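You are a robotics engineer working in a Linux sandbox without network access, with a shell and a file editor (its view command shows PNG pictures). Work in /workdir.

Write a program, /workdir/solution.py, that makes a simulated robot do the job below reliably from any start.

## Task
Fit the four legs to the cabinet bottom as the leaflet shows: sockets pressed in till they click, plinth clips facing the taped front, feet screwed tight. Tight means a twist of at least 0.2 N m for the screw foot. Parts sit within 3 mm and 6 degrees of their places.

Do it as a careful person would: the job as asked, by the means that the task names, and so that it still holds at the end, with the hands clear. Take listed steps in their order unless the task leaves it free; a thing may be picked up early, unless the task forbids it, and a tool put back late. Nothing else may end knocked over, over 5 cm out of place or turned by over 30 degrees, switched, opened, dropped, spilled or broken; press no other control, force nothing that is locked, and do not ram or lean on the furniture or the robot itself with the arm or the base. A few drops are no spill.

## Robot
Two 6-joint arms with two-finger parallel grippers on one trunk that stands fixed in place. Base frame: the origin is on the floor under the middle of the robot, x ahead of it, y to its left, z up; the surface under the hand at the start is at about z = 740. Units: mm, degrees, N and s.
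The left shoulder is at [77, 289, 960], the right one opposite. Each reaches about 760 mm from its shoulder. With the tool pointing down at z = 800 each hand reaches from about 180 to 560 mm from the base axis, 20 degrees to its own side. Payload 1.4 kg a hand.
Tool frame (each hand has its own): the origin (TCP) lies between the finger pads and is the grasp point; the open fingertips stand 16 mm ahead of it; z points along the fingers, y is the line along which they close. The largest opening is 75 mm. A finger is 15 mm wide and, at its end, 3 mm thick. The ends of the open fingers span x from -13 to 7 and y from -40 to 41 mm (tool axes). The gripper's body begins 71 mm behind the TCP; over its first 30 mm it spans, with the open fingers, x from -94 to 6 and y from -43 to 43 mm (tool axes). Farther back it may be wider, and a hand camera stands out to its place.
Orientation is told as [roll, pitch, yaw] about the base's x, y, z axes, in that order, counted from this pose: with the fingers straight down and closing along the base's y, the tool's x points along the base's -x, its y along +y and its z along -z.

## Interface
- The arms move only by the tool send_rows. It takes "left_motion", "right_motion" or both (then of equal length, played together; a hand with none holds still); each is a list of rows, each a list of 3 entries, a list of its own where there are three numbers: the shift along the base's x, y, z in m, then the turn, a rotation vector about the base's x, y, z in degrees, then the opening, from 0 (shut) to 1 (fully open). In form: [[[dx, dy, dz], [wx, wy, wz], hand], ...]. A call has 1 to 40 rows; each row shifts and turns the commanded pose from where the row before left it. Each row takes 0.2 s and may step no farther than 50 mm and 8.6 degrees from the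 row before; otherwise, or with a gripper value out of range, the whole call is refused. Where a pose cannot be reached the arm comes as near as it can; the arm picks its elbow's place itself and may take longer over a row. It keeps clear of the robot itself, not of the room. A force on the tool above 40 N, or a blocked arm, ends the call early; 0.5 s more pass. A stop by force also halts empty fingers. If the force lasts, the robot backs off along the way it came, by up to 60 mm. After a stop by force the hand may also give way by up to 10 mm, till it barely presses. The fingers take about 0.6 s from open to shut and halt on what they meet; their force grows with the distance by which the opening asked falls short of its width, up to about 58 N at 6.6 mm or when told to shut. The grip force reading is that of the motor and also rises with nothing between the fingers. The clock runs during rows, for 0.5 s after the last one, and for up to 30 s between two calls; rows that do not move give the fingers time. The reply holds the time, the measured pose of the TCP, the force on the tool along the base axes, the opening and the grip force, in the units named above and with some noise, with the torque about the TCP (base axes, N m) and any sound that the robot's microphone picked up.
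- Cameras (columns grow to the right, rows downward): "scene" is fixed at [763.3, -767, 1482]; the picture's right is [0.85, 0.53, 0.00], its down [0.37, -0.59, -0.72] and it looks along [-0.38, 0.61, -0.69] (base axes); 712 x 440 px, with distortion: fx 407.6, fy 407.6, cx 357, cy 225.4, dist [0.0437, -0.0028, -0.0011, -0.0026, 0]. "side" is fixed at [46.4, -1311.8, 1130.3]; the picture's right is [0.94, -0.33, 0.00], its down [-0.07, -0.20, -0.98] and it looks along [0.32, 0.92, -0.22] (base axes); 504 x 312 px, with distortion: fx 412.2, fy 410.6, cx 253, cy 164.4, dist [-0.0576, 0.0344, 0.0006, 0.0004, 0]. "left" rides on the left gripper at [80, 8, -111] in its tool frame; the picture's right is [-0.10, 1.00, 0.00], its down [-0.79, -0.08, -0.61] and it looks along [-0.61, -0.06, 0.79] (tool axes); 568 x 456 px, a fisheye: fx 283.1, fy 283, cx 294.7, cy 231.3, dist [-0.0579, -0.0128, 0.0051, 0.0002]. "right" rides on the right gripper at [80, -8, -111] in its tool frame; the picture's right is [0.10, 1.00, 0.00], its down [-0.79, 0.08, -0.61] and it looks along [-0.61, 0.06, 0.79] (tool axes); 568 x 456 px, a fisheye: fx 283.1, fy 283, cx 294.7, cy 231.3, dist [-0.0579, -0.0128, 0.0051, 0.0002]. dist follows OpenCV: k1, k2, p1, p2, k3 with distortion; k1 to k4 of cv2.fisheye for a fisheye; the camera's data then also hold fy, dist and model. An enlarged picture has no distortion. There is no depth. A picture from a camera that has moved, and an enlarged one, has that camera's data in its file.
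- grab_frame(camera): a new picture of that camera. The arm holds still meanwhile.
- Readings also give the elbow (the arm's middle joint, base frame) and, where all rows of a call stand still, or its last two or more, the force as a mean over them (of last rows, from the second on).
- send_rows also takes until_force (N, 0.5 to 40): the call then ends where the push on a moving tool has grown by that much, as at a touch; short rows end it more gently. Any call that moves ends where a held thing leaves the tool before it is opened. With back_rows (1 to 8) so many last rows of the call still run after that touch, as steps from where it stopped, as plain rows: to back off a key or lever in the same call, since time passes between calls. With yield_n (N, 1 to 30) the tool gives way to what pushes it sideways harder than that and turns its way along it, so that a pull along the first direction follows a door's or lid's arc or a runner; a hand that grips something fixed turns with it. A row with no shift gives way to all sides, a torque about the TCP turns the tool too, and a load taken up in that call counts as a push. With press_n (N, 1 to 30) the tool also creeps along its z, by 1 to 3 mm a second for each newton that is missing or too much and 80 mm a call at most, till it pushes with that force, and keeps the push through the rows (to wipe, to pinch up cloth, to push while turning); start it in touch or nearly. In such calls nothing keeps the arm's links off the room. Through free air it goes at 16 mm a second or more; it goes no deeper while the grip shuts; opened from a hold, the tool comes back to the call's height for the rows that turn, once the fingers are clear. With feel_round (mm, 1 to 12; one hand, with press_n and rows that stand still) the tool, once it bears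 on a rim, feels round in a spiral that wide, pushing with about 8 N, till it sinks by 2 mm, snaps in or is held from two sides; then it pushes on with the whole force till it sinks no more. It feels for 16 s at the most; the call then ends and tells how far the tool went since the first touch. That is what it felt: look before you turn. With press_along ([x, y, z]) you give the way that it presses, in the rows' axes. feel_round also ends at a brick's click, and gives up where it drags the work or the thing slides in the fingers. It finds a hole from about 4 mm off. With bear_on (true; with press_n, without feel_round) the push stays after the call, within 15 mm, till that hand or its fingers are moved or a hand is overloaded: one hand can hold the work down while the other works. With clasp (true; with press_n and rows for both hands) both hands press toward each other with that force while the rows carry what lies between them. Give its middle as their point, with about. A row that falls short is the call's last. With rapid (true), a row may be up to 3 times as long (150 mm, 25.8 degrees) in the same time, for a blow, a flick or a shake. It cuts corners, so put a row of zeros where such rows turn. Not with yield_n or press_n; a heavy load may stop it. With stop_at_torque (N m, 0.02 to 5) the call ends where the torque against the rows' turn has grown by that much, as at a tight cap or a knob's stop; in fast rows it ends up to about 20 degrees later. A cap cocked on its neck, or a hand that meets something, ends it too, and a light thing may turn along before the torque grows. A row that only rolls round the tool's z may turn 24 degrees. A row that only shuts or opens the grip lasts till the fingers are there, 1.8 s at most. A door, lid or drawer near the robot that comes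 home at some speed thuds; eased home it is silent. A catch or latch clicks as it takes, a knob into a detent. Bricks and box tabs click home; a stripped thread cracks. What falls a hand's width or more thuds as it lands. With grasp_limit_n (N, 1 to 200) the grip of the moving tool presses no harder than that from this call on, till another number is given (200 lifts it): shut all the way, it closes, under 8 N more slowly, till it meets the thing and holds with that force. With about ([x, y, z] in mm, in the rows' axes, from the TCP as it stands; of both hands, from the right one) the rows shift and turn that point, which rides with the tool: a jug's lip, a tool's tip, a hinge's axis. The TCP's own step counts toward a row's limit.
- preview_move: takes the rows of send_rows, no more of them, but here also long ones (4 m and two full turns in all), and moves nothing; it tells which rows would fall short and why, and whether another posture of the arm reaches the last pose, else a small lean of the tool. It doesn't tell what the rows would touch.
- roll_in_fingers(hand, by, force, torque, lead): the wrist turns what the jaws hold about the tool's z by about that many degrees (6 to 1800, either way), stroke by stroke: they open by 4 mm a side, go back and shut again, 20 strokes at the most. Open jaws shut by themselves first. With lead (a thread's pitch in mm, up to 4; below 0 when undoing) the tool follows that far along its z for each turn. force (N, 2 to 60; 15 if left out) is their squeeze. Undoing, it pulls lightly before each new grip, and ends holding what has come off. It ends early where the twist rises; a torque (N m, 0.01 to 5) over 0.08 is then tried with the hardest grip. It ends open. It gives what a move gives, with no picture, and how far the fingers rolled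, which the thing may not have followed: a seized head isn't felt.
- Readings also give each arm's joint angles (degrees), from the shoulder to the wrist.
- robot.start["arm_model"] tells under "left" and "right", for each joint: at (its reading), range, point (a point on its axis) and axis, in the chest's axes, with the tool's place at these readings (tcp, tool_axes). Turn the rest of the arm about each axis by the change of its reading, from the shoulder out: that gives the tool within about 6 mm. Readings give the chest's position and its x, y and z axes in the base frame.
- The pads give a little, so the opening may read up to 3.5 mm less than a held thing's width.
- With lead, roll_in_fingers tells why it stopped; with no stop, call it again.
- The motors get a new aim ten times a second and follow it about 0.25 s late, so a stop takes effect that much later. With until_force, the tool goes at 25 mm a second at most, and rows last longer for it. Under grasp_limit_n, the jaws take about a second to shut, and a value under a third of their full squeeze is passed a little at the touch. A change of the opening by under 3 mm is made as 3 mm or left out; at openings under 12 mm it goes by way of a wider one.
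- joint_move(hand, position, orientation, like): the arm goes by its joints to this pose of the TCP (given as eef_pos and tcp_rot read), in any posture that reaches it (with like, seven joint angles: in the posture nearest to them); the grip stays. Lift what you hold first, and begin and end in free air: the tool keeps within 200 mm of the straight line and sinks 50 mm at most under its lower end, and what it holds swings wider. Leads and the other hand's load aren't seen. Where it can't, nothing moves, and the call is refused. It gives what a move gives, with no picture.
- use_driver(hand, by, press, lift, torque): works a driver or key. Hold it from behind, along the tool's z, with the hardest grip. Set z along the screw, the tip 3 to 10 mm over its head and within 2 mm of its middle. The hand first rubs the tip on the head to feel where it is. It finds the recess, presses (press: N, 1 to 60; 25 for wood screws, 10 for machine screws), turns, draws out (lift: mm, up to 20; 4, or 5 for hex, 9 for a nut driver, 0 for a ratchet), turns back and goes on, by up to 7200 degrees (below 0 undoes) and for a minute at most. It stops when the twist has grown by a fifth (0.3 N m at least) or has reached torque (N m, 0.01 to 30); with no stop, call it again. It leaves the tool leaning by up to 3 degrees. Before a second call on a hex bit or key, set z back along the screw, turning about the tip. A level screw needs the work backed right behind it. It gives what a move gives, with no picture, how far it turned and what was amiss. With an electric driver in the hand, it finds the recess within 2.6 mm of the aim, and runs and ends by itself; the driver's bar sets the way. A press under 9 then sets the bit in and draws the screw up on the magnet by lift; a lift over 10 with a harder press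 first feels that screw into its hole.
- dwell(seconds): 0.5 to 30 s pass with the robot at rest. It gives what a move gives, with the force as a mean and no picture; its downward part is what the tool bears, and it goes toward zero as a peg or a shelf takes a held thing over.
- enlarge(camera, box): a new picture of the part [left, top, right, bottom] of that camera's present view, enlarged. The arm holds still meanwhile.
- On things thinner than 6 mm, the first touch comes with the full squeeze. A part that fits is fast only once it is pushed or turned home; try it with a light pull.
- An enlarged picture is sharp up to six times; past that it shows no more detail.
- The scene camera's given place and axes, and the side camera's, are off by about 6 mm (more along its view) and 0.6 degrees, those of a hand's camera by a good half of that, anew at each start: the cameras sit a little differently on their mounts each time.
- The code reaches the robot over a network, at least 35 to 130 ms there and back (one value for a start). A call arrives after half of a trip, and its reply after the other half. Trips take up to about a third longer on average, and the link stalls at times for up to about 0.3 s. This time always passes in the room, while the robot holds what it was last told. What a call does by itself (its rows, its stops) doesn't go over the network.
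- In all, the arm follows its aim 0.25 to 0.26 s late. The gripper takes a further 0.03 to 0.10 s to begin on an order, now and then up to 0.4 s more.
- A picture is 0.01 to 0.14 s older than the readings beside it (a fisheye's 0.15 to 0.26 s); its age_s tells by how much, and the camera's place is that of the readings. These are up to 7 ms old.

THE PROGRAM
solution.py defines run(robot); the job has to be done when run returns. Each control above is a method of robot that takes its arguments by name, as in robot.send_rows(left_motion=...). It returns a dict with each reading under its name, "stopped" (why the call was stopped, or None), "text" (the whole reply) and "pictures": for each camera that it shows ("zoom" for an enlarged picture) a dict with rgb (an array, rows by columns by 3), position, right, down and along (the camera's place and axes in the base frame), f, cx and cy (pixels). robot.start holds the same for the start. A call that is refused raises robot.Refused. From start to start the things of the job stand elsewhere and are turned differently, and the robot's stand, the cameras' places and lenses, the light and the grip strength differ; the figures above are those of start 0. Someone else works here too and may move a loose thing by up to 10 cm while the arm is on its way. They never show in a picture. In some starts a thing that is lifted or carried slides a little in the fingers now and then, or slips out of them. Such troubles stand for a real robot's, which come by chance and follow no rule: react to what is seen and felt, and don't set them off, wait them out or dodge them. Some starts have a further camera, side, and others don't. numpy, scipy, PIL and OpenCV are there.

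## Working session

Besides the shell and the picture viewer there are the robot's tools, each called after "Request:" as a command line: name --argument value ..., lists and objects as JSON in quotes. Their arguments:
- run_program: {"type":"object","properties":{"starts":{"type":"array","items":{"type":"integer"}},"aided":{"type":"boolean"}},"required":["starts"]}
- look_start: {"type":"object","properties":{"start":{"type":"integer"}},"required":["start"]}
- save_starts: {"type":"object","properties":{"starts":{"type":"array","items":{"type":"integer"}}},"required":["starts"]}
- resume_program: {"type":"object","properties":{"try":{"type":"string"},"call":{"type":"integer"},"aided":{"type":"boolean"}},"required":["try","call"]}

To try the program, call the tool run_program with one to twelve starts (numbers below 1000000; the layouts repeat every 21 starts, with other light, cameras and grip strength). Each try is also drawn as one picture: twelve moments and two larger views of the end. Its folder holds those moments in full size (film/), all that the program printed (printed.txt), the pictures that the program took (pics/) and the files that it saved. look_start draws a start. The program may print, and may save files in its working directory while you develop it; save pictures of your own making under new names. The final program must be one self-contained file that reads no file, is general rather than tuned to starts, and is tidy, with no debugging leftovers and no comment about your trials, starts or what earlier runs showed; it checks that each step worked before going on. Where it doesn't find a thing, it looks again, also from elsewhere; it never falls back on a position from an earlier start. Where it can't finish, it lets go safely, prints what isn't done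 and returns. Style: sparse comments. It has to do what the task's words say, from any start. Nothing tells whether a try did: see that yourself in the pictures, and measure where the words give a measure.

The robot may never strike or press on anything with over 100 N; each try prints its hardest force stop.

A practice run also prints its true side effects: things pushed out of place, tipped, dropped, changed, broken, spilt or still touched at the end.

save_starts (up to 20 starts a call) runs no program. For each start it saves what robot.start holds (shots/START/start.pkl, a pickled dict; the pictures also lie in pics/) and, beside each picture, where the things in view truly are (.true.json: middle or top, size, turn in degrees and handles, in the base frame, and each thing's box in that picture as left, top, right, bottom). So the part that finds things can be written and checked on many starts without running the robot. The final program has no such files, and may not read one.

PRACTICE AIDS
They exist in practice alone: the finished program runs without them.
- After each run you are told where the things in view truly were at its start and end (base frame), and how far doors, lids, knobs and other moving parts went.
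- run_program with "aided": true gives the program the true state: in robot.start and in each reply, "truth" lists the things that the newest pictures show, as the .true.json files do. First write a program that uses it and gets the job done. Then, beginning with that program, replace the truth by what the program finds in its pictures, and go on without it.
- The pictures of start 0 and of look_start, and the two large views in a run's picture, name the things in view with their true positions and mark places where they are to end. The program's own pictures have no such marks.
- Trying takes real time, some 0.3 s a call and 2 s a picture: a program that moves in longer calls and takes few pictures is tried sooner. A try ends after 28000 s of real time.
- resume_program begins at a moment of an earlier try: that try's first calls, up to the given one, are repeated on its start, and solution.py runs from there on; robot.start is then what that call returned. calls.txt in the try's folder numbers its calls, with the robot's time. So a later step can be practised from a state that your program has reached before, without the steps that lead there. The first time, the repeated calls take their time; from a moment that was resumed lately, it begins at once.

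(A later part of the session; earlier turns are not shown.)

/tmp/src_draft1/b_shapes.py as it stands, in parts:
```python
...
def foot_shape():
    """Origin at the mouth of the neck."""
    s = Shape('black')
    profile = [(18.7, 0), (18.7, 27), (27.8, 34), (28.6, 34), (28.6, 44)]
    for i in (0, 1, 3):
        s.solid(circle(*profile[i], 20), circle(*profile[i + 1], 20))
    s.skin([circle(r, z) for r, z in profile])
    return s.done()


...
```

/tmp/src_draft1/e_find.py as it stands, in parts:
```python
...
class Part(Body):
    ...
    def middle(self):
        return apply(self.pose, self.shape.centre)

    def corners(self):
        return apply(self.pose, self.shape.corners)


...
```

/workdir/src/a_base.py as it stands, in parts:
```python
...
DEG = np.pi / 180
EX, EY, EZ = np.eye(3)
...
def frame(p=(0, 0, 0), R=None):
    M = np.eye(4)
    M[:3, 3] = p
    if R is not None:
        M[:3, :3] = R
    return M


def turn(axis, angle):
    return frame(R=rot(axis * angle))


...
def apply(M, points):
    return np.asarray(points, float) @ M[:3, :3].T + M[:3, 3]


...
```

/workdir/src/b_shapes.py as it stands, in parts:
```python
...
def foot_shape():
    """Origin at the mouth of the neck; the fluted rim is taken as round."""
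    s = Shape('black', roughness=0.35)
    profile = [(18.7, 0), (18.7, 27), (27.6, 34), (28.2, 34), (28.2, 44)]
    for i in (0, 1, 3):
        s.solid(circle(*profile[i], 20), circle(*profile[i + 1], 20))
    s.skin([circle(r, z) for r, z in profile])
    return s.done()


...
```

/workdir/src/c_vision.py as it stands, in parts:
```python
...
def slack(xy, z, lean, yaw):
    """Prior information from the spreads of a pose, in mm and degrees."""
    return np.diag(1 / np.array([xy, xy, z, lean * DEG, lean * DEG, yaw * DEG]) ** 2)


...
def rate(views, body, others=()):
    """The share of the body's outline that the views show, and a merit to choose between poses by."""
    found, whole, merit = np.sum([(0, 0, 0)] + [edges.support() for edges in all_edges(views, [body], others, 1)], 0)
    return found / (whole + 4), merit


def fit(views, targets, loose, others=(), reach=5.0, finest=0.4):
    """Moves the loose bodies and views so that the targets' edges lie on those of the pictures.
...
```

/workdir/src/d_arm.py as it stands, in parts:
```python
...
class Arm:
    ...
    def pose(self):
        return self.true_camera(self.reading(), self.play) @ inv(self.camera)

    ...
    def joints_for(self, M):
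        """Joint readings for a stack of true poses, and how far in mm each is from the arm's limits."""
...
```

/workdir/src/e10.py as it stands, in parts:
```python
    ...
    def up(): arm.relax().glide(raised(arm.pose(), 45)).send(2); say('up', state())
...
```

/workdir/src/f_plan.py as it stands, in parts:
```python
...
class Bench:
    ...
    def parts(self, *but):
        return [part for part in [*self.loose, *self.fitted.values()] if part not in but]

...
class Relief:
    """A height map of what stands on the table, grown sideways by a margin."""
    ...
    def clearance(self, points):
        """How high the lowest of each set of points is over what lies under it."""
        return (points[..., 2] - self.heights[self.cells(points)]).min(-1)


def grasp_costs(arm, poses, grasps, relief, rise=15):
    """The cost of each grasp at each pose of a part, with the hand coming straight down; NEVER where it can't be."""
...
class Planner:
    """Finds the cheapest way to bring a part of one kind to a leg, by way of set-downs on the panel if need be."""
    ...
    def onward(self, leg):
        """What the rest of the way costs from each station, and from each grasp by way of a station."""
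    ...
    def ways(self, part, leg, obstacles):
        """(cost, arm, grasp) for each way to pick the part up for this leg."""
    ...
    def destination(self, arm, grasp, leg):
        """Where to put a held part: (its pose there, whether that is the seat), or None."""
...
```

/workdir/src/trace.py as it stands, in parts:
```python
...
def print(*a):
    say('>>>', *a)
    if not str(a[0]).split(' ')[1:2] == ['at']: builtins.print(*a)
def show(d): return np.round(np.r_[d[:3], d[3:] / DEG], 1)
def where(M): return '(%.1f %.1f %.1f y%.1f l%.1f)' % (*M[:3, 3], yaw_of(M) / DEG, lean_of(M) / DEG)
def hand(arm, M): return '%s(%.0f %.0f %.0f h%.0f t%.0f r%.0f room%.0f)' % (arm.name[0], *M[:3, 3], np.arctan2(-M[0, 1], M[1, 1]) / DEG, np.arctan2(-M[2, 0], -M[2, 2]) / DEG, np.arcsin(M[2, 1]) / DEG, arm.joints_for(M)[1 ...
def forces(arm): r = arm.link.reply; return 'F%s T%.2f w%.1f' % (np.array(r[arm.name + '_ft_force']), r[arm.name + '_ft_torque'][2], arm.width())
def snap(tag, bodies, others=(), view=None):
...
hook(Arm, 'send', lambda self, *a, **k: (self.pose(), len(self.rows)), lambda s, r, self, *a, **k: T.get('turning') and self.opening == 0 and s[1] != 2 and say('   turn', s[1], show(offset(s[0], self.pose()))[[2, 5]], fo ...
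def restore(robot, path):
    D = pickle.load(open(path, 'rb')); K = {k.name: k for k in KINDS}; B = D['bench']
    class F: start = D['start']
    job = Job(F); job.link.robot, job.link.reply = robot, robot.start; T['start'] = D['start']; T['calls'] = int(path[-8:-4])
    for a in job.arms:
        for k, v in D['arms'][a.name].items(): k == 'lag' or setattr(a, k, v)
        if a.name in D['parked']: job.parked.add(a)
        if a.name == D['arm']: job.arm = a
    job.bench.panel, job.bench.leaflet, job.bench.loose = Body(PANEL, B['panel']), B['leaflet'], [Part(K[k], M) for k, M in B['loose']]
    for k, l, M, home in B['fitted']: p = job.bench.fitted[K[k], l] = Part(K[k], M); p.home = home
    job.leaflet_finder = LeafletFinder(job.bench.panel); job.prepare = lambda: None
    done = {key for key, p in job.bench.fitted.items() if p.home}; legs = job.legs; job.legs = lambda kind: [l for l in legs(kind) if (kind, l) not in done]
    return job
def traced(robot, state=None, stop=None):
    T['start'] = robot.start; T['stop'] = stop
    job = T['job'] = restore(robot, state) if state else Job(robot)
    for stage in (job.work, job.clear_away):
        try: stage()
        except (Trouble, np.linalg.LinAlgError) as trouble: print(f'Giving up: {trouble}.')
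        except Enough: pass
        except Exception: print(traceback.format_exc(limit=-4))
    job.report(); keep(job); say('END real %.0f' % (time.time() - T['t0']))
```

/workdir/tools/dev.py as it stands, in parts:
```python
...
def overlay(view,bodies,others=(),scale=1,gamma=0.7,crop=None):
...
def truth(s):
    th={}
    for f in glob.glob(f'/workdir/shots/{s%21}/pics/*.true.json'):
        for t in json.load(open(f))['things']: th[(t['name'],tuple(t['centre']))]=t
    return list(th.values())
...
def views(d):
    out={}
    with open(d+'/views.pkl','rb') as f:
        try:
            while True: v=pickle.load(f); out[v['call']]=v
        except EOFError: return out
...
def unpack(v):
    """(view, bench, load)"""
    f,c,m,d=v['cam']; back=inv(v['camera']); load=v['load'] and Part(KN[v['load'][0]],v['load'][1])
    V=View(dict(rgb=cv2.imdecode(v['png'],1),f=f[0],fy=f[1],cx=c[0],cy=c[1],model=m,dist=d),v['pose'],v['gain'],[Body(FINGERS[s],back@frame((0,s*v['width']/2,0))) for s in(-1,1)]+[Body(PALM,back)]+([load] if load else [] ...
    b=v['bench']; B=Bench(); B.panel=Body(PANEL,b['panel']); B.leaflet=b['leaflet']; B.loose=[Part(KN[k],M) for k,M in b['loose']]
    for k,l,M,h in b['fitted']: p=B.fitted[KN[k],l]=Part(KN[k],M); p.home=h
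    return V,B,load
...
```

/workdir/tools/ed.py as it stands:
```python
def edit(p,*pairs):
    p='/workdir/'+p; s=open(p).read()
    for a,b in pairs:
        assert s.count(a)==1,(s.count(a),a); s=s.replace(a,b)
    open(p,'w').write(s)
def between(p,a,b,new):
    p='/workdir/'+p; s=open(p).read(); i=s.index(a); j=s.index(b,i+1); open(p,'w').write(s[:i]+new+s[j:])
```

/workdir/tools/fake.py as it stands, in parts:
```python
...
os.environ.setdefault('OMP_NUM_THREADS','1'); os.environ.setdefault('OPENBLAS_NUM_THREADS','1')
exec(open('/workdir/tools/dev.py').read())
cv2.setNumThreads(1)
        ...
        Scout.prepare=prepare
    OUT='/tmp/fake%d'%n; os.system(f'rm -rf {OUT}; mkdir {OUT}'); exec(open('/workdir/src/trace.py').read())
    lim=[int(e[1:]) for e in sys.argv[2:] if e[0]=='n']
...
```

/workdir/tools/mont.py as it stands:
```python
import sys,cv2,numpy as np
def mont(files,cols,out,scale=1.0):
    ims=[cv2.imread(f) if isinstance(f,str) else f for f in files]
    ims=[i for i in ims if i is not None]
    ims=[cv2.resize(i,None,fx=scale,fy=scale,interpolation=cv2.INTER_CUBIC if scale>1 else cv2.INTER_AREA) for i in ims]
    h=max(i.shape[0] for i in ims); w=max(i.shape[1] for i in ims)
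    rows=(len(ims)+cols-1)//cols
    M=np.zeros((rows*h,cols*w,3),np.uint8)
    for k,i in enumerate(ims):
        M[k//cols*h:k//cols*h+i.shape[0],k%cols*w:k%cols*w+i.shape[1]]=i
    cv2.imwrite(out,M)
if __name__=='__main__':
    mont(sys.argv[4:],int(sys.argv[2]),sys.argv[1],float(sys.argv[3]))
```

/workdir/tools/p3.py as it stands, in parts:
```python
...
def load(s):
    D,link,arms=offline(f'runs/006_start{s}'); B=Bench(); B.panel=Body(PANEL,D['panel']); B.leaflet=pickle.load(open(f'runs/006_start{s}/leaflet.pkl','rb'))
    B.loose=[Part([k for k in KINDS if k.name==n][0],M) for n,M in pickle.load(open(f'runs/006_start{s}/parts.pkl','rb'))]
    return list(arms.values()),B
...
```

```bash
cd /workdir; python3 - <<'EOF'
exec(open('tools/ed.py').read())
edit('src/b_shapes.py',("(27.6, 34), (28.2, 34), (28.2, 44)","(27.8, 34), (28.6, 34), (28.6, 44)"))
EOF
cat > /tmp/c5.py <<'EOF'
exec(open('/workdir/tools/dev.py').read())
src=open('src/trace.py').read()
exec(src[src.index('def show'):src.index('def forces')]); exec(src[src.index('def restore'):src.index('def traced')]); T={}
class R: pass
D=pickle.load(open('runs/016_start17/state0185.pkl','rb')); R.start=D['start']
job=restore(R,'runs/016_start17/state0185.pkl'); B=job.bench
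print(where(B.panel.pose))
for p in B.loose: print(p.kind.name, where(p.pose), p.middle(), p.pose[:3,2])
p=[p for p in B.loose if p.kind is SOCKET][0]
for arm in job.arms:
    tools=np.array([p.pose@g.pose for g in GRASPS[SOCKET]]); room=arm.joints_for(tools)[1]; up=arm.joints_for(frame(EZ*15)@tools)[1]
    relief=Relief(B,B.parts(p),ground=(*p.middle()[:2],p.corners()[:,2].min()))
    gap=relief.clearance(np.array([apply(p.pose,g.points) for g in GRASPS[SOCKET]]))
    ok=(tools[:,2,2]<-0.2)&(gap>-3)
    for i in sorted(np.flatnonzero(ok),key=lambda i:-room[i])[:14]:
        g=GRASPS[SOCKET][i]; print(hand(arm,tools[i]),'up %.0f gap %.1f w%.0f'%(up[i],gap[i],g.width),g.final, np.round(arm.joints_for(tools[i])[0]/DEG))
EOF
python3 /tmp/c5.py; tail -22 runs/016_start17/dev.txt; ls runs/016_start17 | tail -30
```

```text
(541.0 10.9 758.0 y-92.0 l0.0)
clip (463.8 376.4 748.0 y-96.5 l0.6) [456.77 377.14 757.92] [-0.01 -0.    1.  ]
clip (453.5 282.2 747.6 y-96.3 l0.3) [446.54 282.95 757.53] [-0.  0.  1.]
socket (701.2 366.3 753.4 y72.9 l21.5) [704.12 367.43 761.35] [0.34 0.13 0.93]
tube (451.9 -381.9 748.8 y1.4 l0.4) [ 451.65 -381.6   796.77] [-0.    0.01  1.  ]
foot (562.0 -330.3 748.0 y26.4 l0.4) [ 562.12 -330.18  770.03] [0.01 0.   1.  ]
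tube (406.2 -252.7 749.3 y-5.2 l0.2) [ 406.18 -252.54  797.26] [0. 0. 1.]
foot (651.5 -339.8 746.9 y-25.6 l0.5) [ 651.58 -339.6   768.95] [0.   0.01 1.  ]
foot (532.9 -452.0 738.7 y-9.2 l0.5) [ 533.01 -451.86  760.72] [0.   0.01 1.  ]
tube (514.6 -245.8 747.7 y30.0 l0.4) [ 514.21 -245.72  795.74] [-0.01  0.    1.  ]
foot (632.1 -517.8 738.3 y-1.7 l0.4) [ 632.27 -517.88  760.26] [ 0.01 -0.    1.  ]
tube (725.3 -166.6 739.1 y174.3 l0.1) [ 725.36 -166.63  787.08] [ 0. -0.  1.]
l(703 372 777 h-15 t53 r-13 room14) up 14 gap 3.2 w38 True [-13.  74.  46.  13.  60.  -9.]
l(703 372 778 h-15 t50 r-13 room4) up 4 gap 10.4 w38 True [-12.  78.  36.  23.  61. -10.]
l(704 365 777 h42 t53 r8 room-2) up -3 gap 4.9 w38 True [  2.  82.  29.  28. 128.  24.]
l(706 369 771 h-15 t48 r-13 room-5) up -6 gap 8.6 w38 True [-12.  82.  29.  28.  62. -11.]
l(703 372 778 h-15 t47 r-13 room-7) up -7 gap 17.7 w38 True [-12.  81.  29.  31.  62. -12.]
l(705 365 778 h42 t50 r8 room-12) up -12 gap 12.3 w38 True [  2.  81.  29.  32. 126.  26.]
l(707 368 770 h42 t50 r8 room-13) up -14 gap 4.8 w38 True [  2.  82.  29.  31. 126.  25.]
l(704 372 778 h-15 t44 r-13 room-18) up -19 gap 18.4 w38 True [-12.  80.  29.  35.  62. -13.]
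l(705 365 778 h42 t47 r8 room-21) up -22 gap 19.6 w38 True [  2.  80.  29.  36. 124.  27.]
l(707 369 772 h-15 t43 r-13 room-23) up -24 gap 12.1 w38 True [-11.  81.  29.  35.  63. -14.]
l(704 372 778 h-15 t41 r-13 room-29) up -30 gap 18.4 w38 True [-12.  80.  29.  38.  63. -15.]
l(707 368 771 h42 t45 r8 room-29) up -30 gap 14.1 w38 True [  1.  81.  29.  38. 123.  28.]
l(705 365 778 h42 t44 r8 room-31) up -32 gap 21.0 w38 True [  1.  80.  29.  40. 123.  28.]
l(704 372 779 h-15 t38 r-13 room-41) up -42 gap 18.4 w38 True [-11.  79.  29.  42.  64. -16.]
r(704 365 777 h42 t53 r8 room-228) up -228 gap 4.9 w38 True [45. 83. 29. 15. 89. 11.]
r(705 365 778 h42 t50 r8 room-238) up -238 gap 12.3 w38 True [45. 82. 29. 19. 88. 11.]
r(707 368 770 h42 t50 r8 room-242) up -242 gap 4.8 w38 True [45. 83. 29. 18. 88. 11.]
r(710 371 774 h-138 t-30 r-8 room-242) up -242 gap 4.4 w38 True [  46.   82.   29.   38.   86. -170.]
r(705 365 778 h42 t47 r8 room-248) up -249 gap 19.6 w38 True [45. 81. 29. 22. 88. 10.]
r(707 368 771 h42 t45 r8 room-259) up -259 gap 14.1 w38 True [45. 82. 29. 24. 87. 10.]
r(710 370 772 h-138 t-25 r-8 room-259) up -259 gap 12.4 w38 True [  45.   82.   29.   44.   85. -171.]
r(705 365 778 h42 t44 r8 room-259) up -260 gap 21.0 w38 True [45. 81. 29. 26. 87. 10.]
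r(705 365 779 h42 t41 r8 room-270) up -271 gap 21.0 w38 True [45. 80. 29. 29. 87. 10.]
r(707 368 772 h42 t40 r8 room-277) up -277 gap 14.5 w38 True [45. 81. 29. 30. 87. 10.]
r(710 371 773 h-138 t-20 r-8 room-277) up -278 gap 14.7 w38 True [  45.   81.   29.   50.   84. -172.]
r(705 365 779 h42 t38 r8 room-282) up -283 gap 21.0 w38 True [45. 80. 29. 33. 86. 10.]
r(706 365 779 h42 t35 r8 room-294) up -295 gap 21.1 w38 True [45. 80. 29. 36. 86.  9.]
r(707 368 773 h42 t35 r8 room-296) up -297 gap 14.9 w38 True [45. 80. 29. 36. 86.  9.]
 182  373  sink True [ 0.4 -0.3 14.3 -0.1 -0.2 -0.2] -> [-0.7  0.5  3.6  0.4 -0.1  0.1] calls 2 F[-1.3  1.9  9.9] T-0.19 w37.2
 183  374    ! None snap
 183  374  press True [-2.8  0.9 -3.2  0.8  0.6 -0.1] F[-0.2  1.2 14.8] T-0.17 w37.2
 183  374  release (-93.6 -106.9 -3.0 y0.1 l1.0) F[-0.2  1.2 14.8] T-0.17 w37.2
 185  378  fitted [ 1.1  0.3  1.3  0.2 -0.8 -0. ] 0.64 TRUE d[-3.1  2.2 -0.8] y-93.0 t1
 185  378 == socket (92, -104) real 830
 185  378 >>> socket at (92, -104): none can be reached.
 195  397 survey (1, 15) c(457 377 l1) c(447 283 l0) t(452 -382 l0) f(562 -330 l0) t(406 -253 l0) f(652 -340 l1) f(533 -452 l0) t(514 -246 l0) f(632 -518 l0) t(725 -167 l0) s(704 367 l21)
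 195  397 >>> socket at (92, -104): none can be reached.
 205  422 survey (1, 15) c(457 377 l1) c(447 283 l0) t(452 -382 l0) f(562 -330 l0) t(406 -253 l0) f(652 -340 l1) f(533 -452 l0) t(514 -246 l0) f(632 -518 l0) t(725 -167 l0) s(704 367 l21)
 205  422 >>> socket at (92, -104): none can be reached.
 215  446 survey (1, 15) c(457 377 l1) c(447 283 l0) t(452 -382 l0) f(562 -330 l0) t(406 -253 l0) f(652 -340 l1) f(533 -452 l0) t(514 -246 l0) f(632 -518 l0) t(725 -167 l0) s(703 367 l21)
 215  446 >>> socket at (92, -104): none can be reached.
 225  468 survey (1, 15) c(457 377 l1) c(447 283 l0) t(452 -382 l0) f(562 -330 l0) t(406 -253 l0) f(652 -340 l1) f(533 -452 l0) t(514 -246 l0) f(632 -518 l0) t(725 -167 l0) s(704 367 l21)
 225  468 >>> socket at (92, -104): none can be reached.
 235  496 survey (1, 15) c(457 377 l1) c(447 283 l0) t(452 -382 l0) f(562 -330 l0) t(406 -253 l0) f(652 -340 l1) f(533 -452 l0) t(514 -246 l0) f(632 -518 l0) t(725 -167 l0) s(703 366 l22)
 235  496 >>> socket at (92, -104): none can be reached.
 245  520 survey (1, 15) c(457 377 l1) c(447 283 l0) t(452 -382 l0) f(562 -330 l0) t(406 -253 l0) f(652 -340 l1) f(533 -452 l0) t(514 -246 l0) f(632 -518 l0) t(725 -167 l0) s(703 367 l21)
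 245  520 >>> socket at (92, -104): none can be reached.
 245  520 >>> Giving up: the socket at (92, -104) could not be fitted.
 246  530 >>> Not done: socket at (92, -104), tube at (-92, -104), tube at (92, -104), tube at (-92, 104), tube at (92, 104), clip at (-92, -104), clip at (92, -104), foot at (-92, -104), foot at (92, -104), foot at (-92, 104), foot at (92, 104)
 246  530 END real 1143
calls.txt
dev.txt
film
film.png
log.pkl
pics
printed.txt
s0073_panel.jpg
s0085_loose.jpg
s0092_load.jpg
s0107_fitted.jpg
s0109_loose.jpg
s0117_fitted.jpg
s0119_loose.jpg
s0125_fitted.jpg
s0127_loose.jpg
s0134_load.jpg
s0142_loose.jpg
s0149_load.jpg
s0164_fitted.jpg
s0167_loose.jpg
s0173_load.jpg
s0185_fitted.jpg
solution.py
state0083.pkl
state0125.pkl
state0164.pkl
state0185.pkl
state0246.pkl
views.pkl
```

```bash
cd /workdir; cat >> /tmp/c5.py <<'EOF'
print('----'); base=p.pose
for spin in (0,np.pi):
    p.pose=base@turn(EZ,spin); t=time.time(); P=Planner(job.arms,B,SOCKET); W=P.ways(p,(92,-104),B.parts(p)); print(spin,len(W),time.time()-t)
    for c,arm,g in sorted(W,key=lambda w:w[0])[:3]:
        d=P.destination(arm,g,(92,-104)); print('  ',round(float(c),1),hand(arm,p.pose@g.pose),d and (d[1],where(d[0]),hand(arm,d[0]@g.pose)))
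EOF
python3 /tmp/c5.py | sed -n '/----/,$p'
```

```text
----
0 0 1.4998934268951416
3.141592653589793 0 1.3284823894500732
```

```bash
cd /workdir; cat >> /tmp/c5.py <<'EOF'
print('====')
for spin in (0,np.pi):
  p.pose=base@turn(EZ,spin); print('lean dir in part', p.pose[2,:3]); arm=job.arms[0]
  P=Planner(job.arms,B,SOCKET); relief=Relief(B,B.parts(p),ground=(*p.middle()[:2],p.corners()[:,2].min()))
  costs=grasp_costs(arm,p.pose[None],P.grasps,relief)[0]; rest,by=P.onward((92,-104))
  print('stations',len(P.stations),'usable',(rest<NEVER).sum(), 'by rest', [(round(l,2),int(((abs(P.stations[:,2,2]-l)<.01)&(rest<NEVER)).sum())) for l in np.unique(P.stations[:,2,2].round(2))])
  for i in np.flatnonzero(costs<NEVER):
    g=P.grasps[i]; print(i,costs[i],hand(arm,p.pose@g.pose),hand(arm,g.pose)[:40],'stations for it',(P.table[arm][:,i]<NEVER).sum(),by[arm][i])
print(SOCKET.rests[1][2,:3])
EOF
python3 /tmp/c5.py | sed -n '/====/,$p'
```

```text
====
lean dir in part [-0.23  0.29  0.93]
stations 1158 usable 288 by rest [(np.float64(-1.0), 0), (np.float64(-0.37), 0), (np.float64(-0.25), 0), (np.float64(0.92), 288)]
268 5.707451 l(703 372 778 h-15 t50 r-13 room4) l(0 7 24 h-90 t67 r0 room-291) stations for it 0 1000000.0
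269 4.9094806 l(703 372 777 h-15 t53 r-13 room14) l(0 7 23 h-90 t70 r0 room-301) stations for it 20 1000000.0
lean dir in part [ 0.23 -0.29  0.93]
stations 1158 usable 288 by rest [(np.float64(-1.0), 0), (np.float64(-0.37), 0), (np.float64(-0.25), 0), (np.float64(0.92), 288)]
214 5.707451 l(703 372 778 h-15 t50 r-13 room4) l(-0 -7 24 h90 t67 r0 room-425) stations for it 0 1000000.0
215 4.9094806 l(703 372 777 h-15 t53 r-13 room14) l(-0 -7 23 h90 t70 r0 room-438) stations for it 0 1000000.0
[-0.4   0.    0.92]
```

```bash
cd /workdir; cat > /tmp/c6.py <<'EOF'
exec(open('/workdir/tools/dev.py').read())
for s in (17,4):
  for t in truth(s):
    if 'socket' in t['name']: print(s,t)
W=views('runs/016_start17'); ims=[]
for n in range(186,196):
    if n in W:
        V,B,_=unpack(W[n]); p=[p for p in B.loose if p.kind is SOCKET]
        if not p: p=[Part(SOCKET,M) for k,M in pickle.load(open('runs/016_start17/state0246.pkl','rb'))['bench']['loose'] if k=='socket']
        p=p[0]; fit([V],[p],{p:slack(4,3,2,4)},[],5)
        ims.append(overlay(V,[p],[],4,crop=380)); print(n,rate([V],p,[]))
ims=[i for i in ims if i.shape[0]==380]
cv2.imwrite('v/c1.png',np.hstack(ims))
EOF
python3 /tmp/c6.py
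```

```text
17 {'name': 'leg socket', 'centre': [702.0, 363.0, 763.0], 'size': [52.0, 66.0, 38.0], 'yaw': -106.0, 'tilt': 21, 'foot_top_z': [730.0, 796.0]}
17 {'name': 'leg socket', 'centre': [668.0, 232.0, 767.0], 'size': [52.0, 66.0, 38.0], 'yaw': -59.0, 'tilt': 23, 'foot_top_z': [740.0, 795.0], 'box': [358, 290, 374, 315]}
17 {'name': 'leg socket', 'centre': [554.0, 367.0, 770.0], 'size': [52.0, 66.0, 38.0], 'yaw': -97.0, 'tilt': 0, 'foot_top_z': [751.0, 788.0], 'box': [435, 236, 468, 271]}
17 {'name': 'leg socket', 'centre': [542.0, 272.0, 770.0], 'size': [52.0, 66.0, 38.0], 'yaw': -97.0, 'tilt': 0, 'foot_top_z': [751.0, 788.0], 'box': [401, 234, 426, 252]}
4 {'name': 'leg socket', 'centre': [586.0, 377.0, 767.0], 'size': [52.0, 66.0, 38.0], 'yaw': 10.0, 'tilt': 26, 'foot_top_z': [739.0, 795.0], 'box': [439, 242, 471, 270]}
4 {'name': 'leg socket', 'centre': [572.0, 286.0, 770.0], 'size': [52.0, 66.0, 38.0], 'yaw': -76.0, 'tilt': 0, 'foot_top_z': [751.0, 788.0]}
4 {'name': 'leg socket', 'centre': [481.0, 354.0, 770.0], 'size': [52.0, 66.0, 38.0], 'yaw': 82.0, 'tilt': 7, 'foot_top_z': [746.0, 793.0], 'box': [436, 188, 475, 230]}
4 {'name': 'leg socket', 'centre': [477.0, 263.0, 770.0], 'size': [52.0, 66.0, 38.0], 'yaw': -76.0, 'tilt': 0, 'foot_top_z': [751.0, 788.0], 'box': [384, 189, 423, 233]}Traceback (most recent call last):
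  File "/tmp/c6.py", line 10, in <module>
    p=p[0]; fit([V],[p],{p:slack(4,3,2,4)},[],5)
      ~^^^
IndexError: list index out of range
```

View /workdir/v/c1.png

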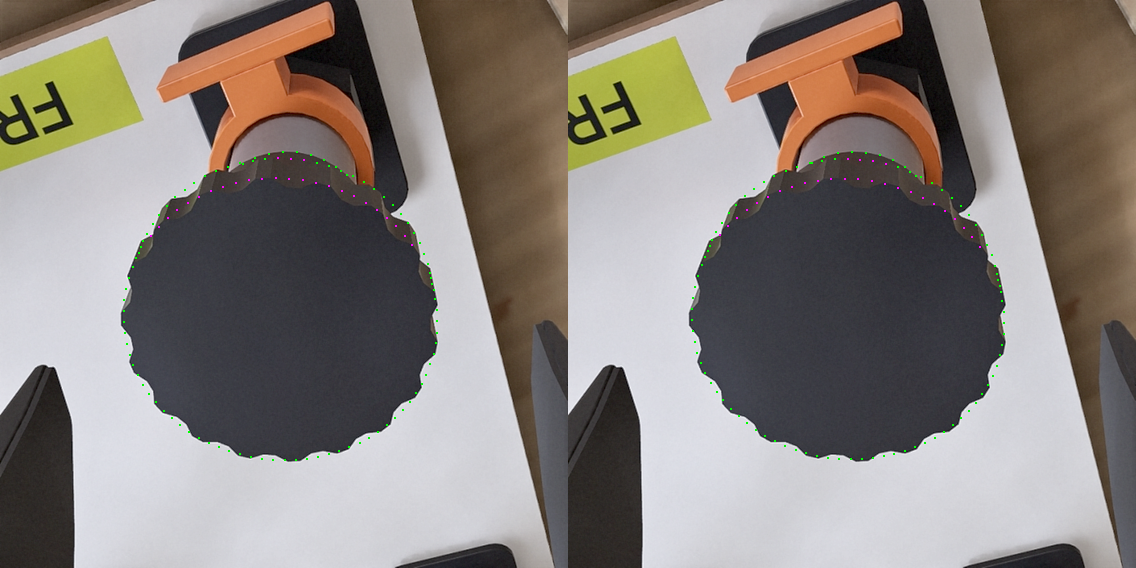

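```bash
cd /workdir; sed -i 's/state0246/state0185/' /tmp/c6.py; python3 /tmp/c6.py | tail -6
```

```text
4 {'name': 'leg socket', 'centre': [477.0, 263.0, 770.0], 'size': [52.0, 66.0, 38.0], 'yaw': -76.0, 'tilt': 0, 'foot_top_z': [751.0, 788.0], 'box': [384, 189, 423, 233]}
187 (np.float64(0.6470103028448561), np.float64(51.946257831382766))
189 (np.float64(0.49909081783817005), np.float64(13.906607438491402))
191 (np.float64(0.6732798496622677), np.float64(22.997685928318884))
193 (np.float64(0.7545561866176345), np.float64(69.85115937889431))
195 (np.float64(0.641357135794502), np.float64(59.33046909766829))
```

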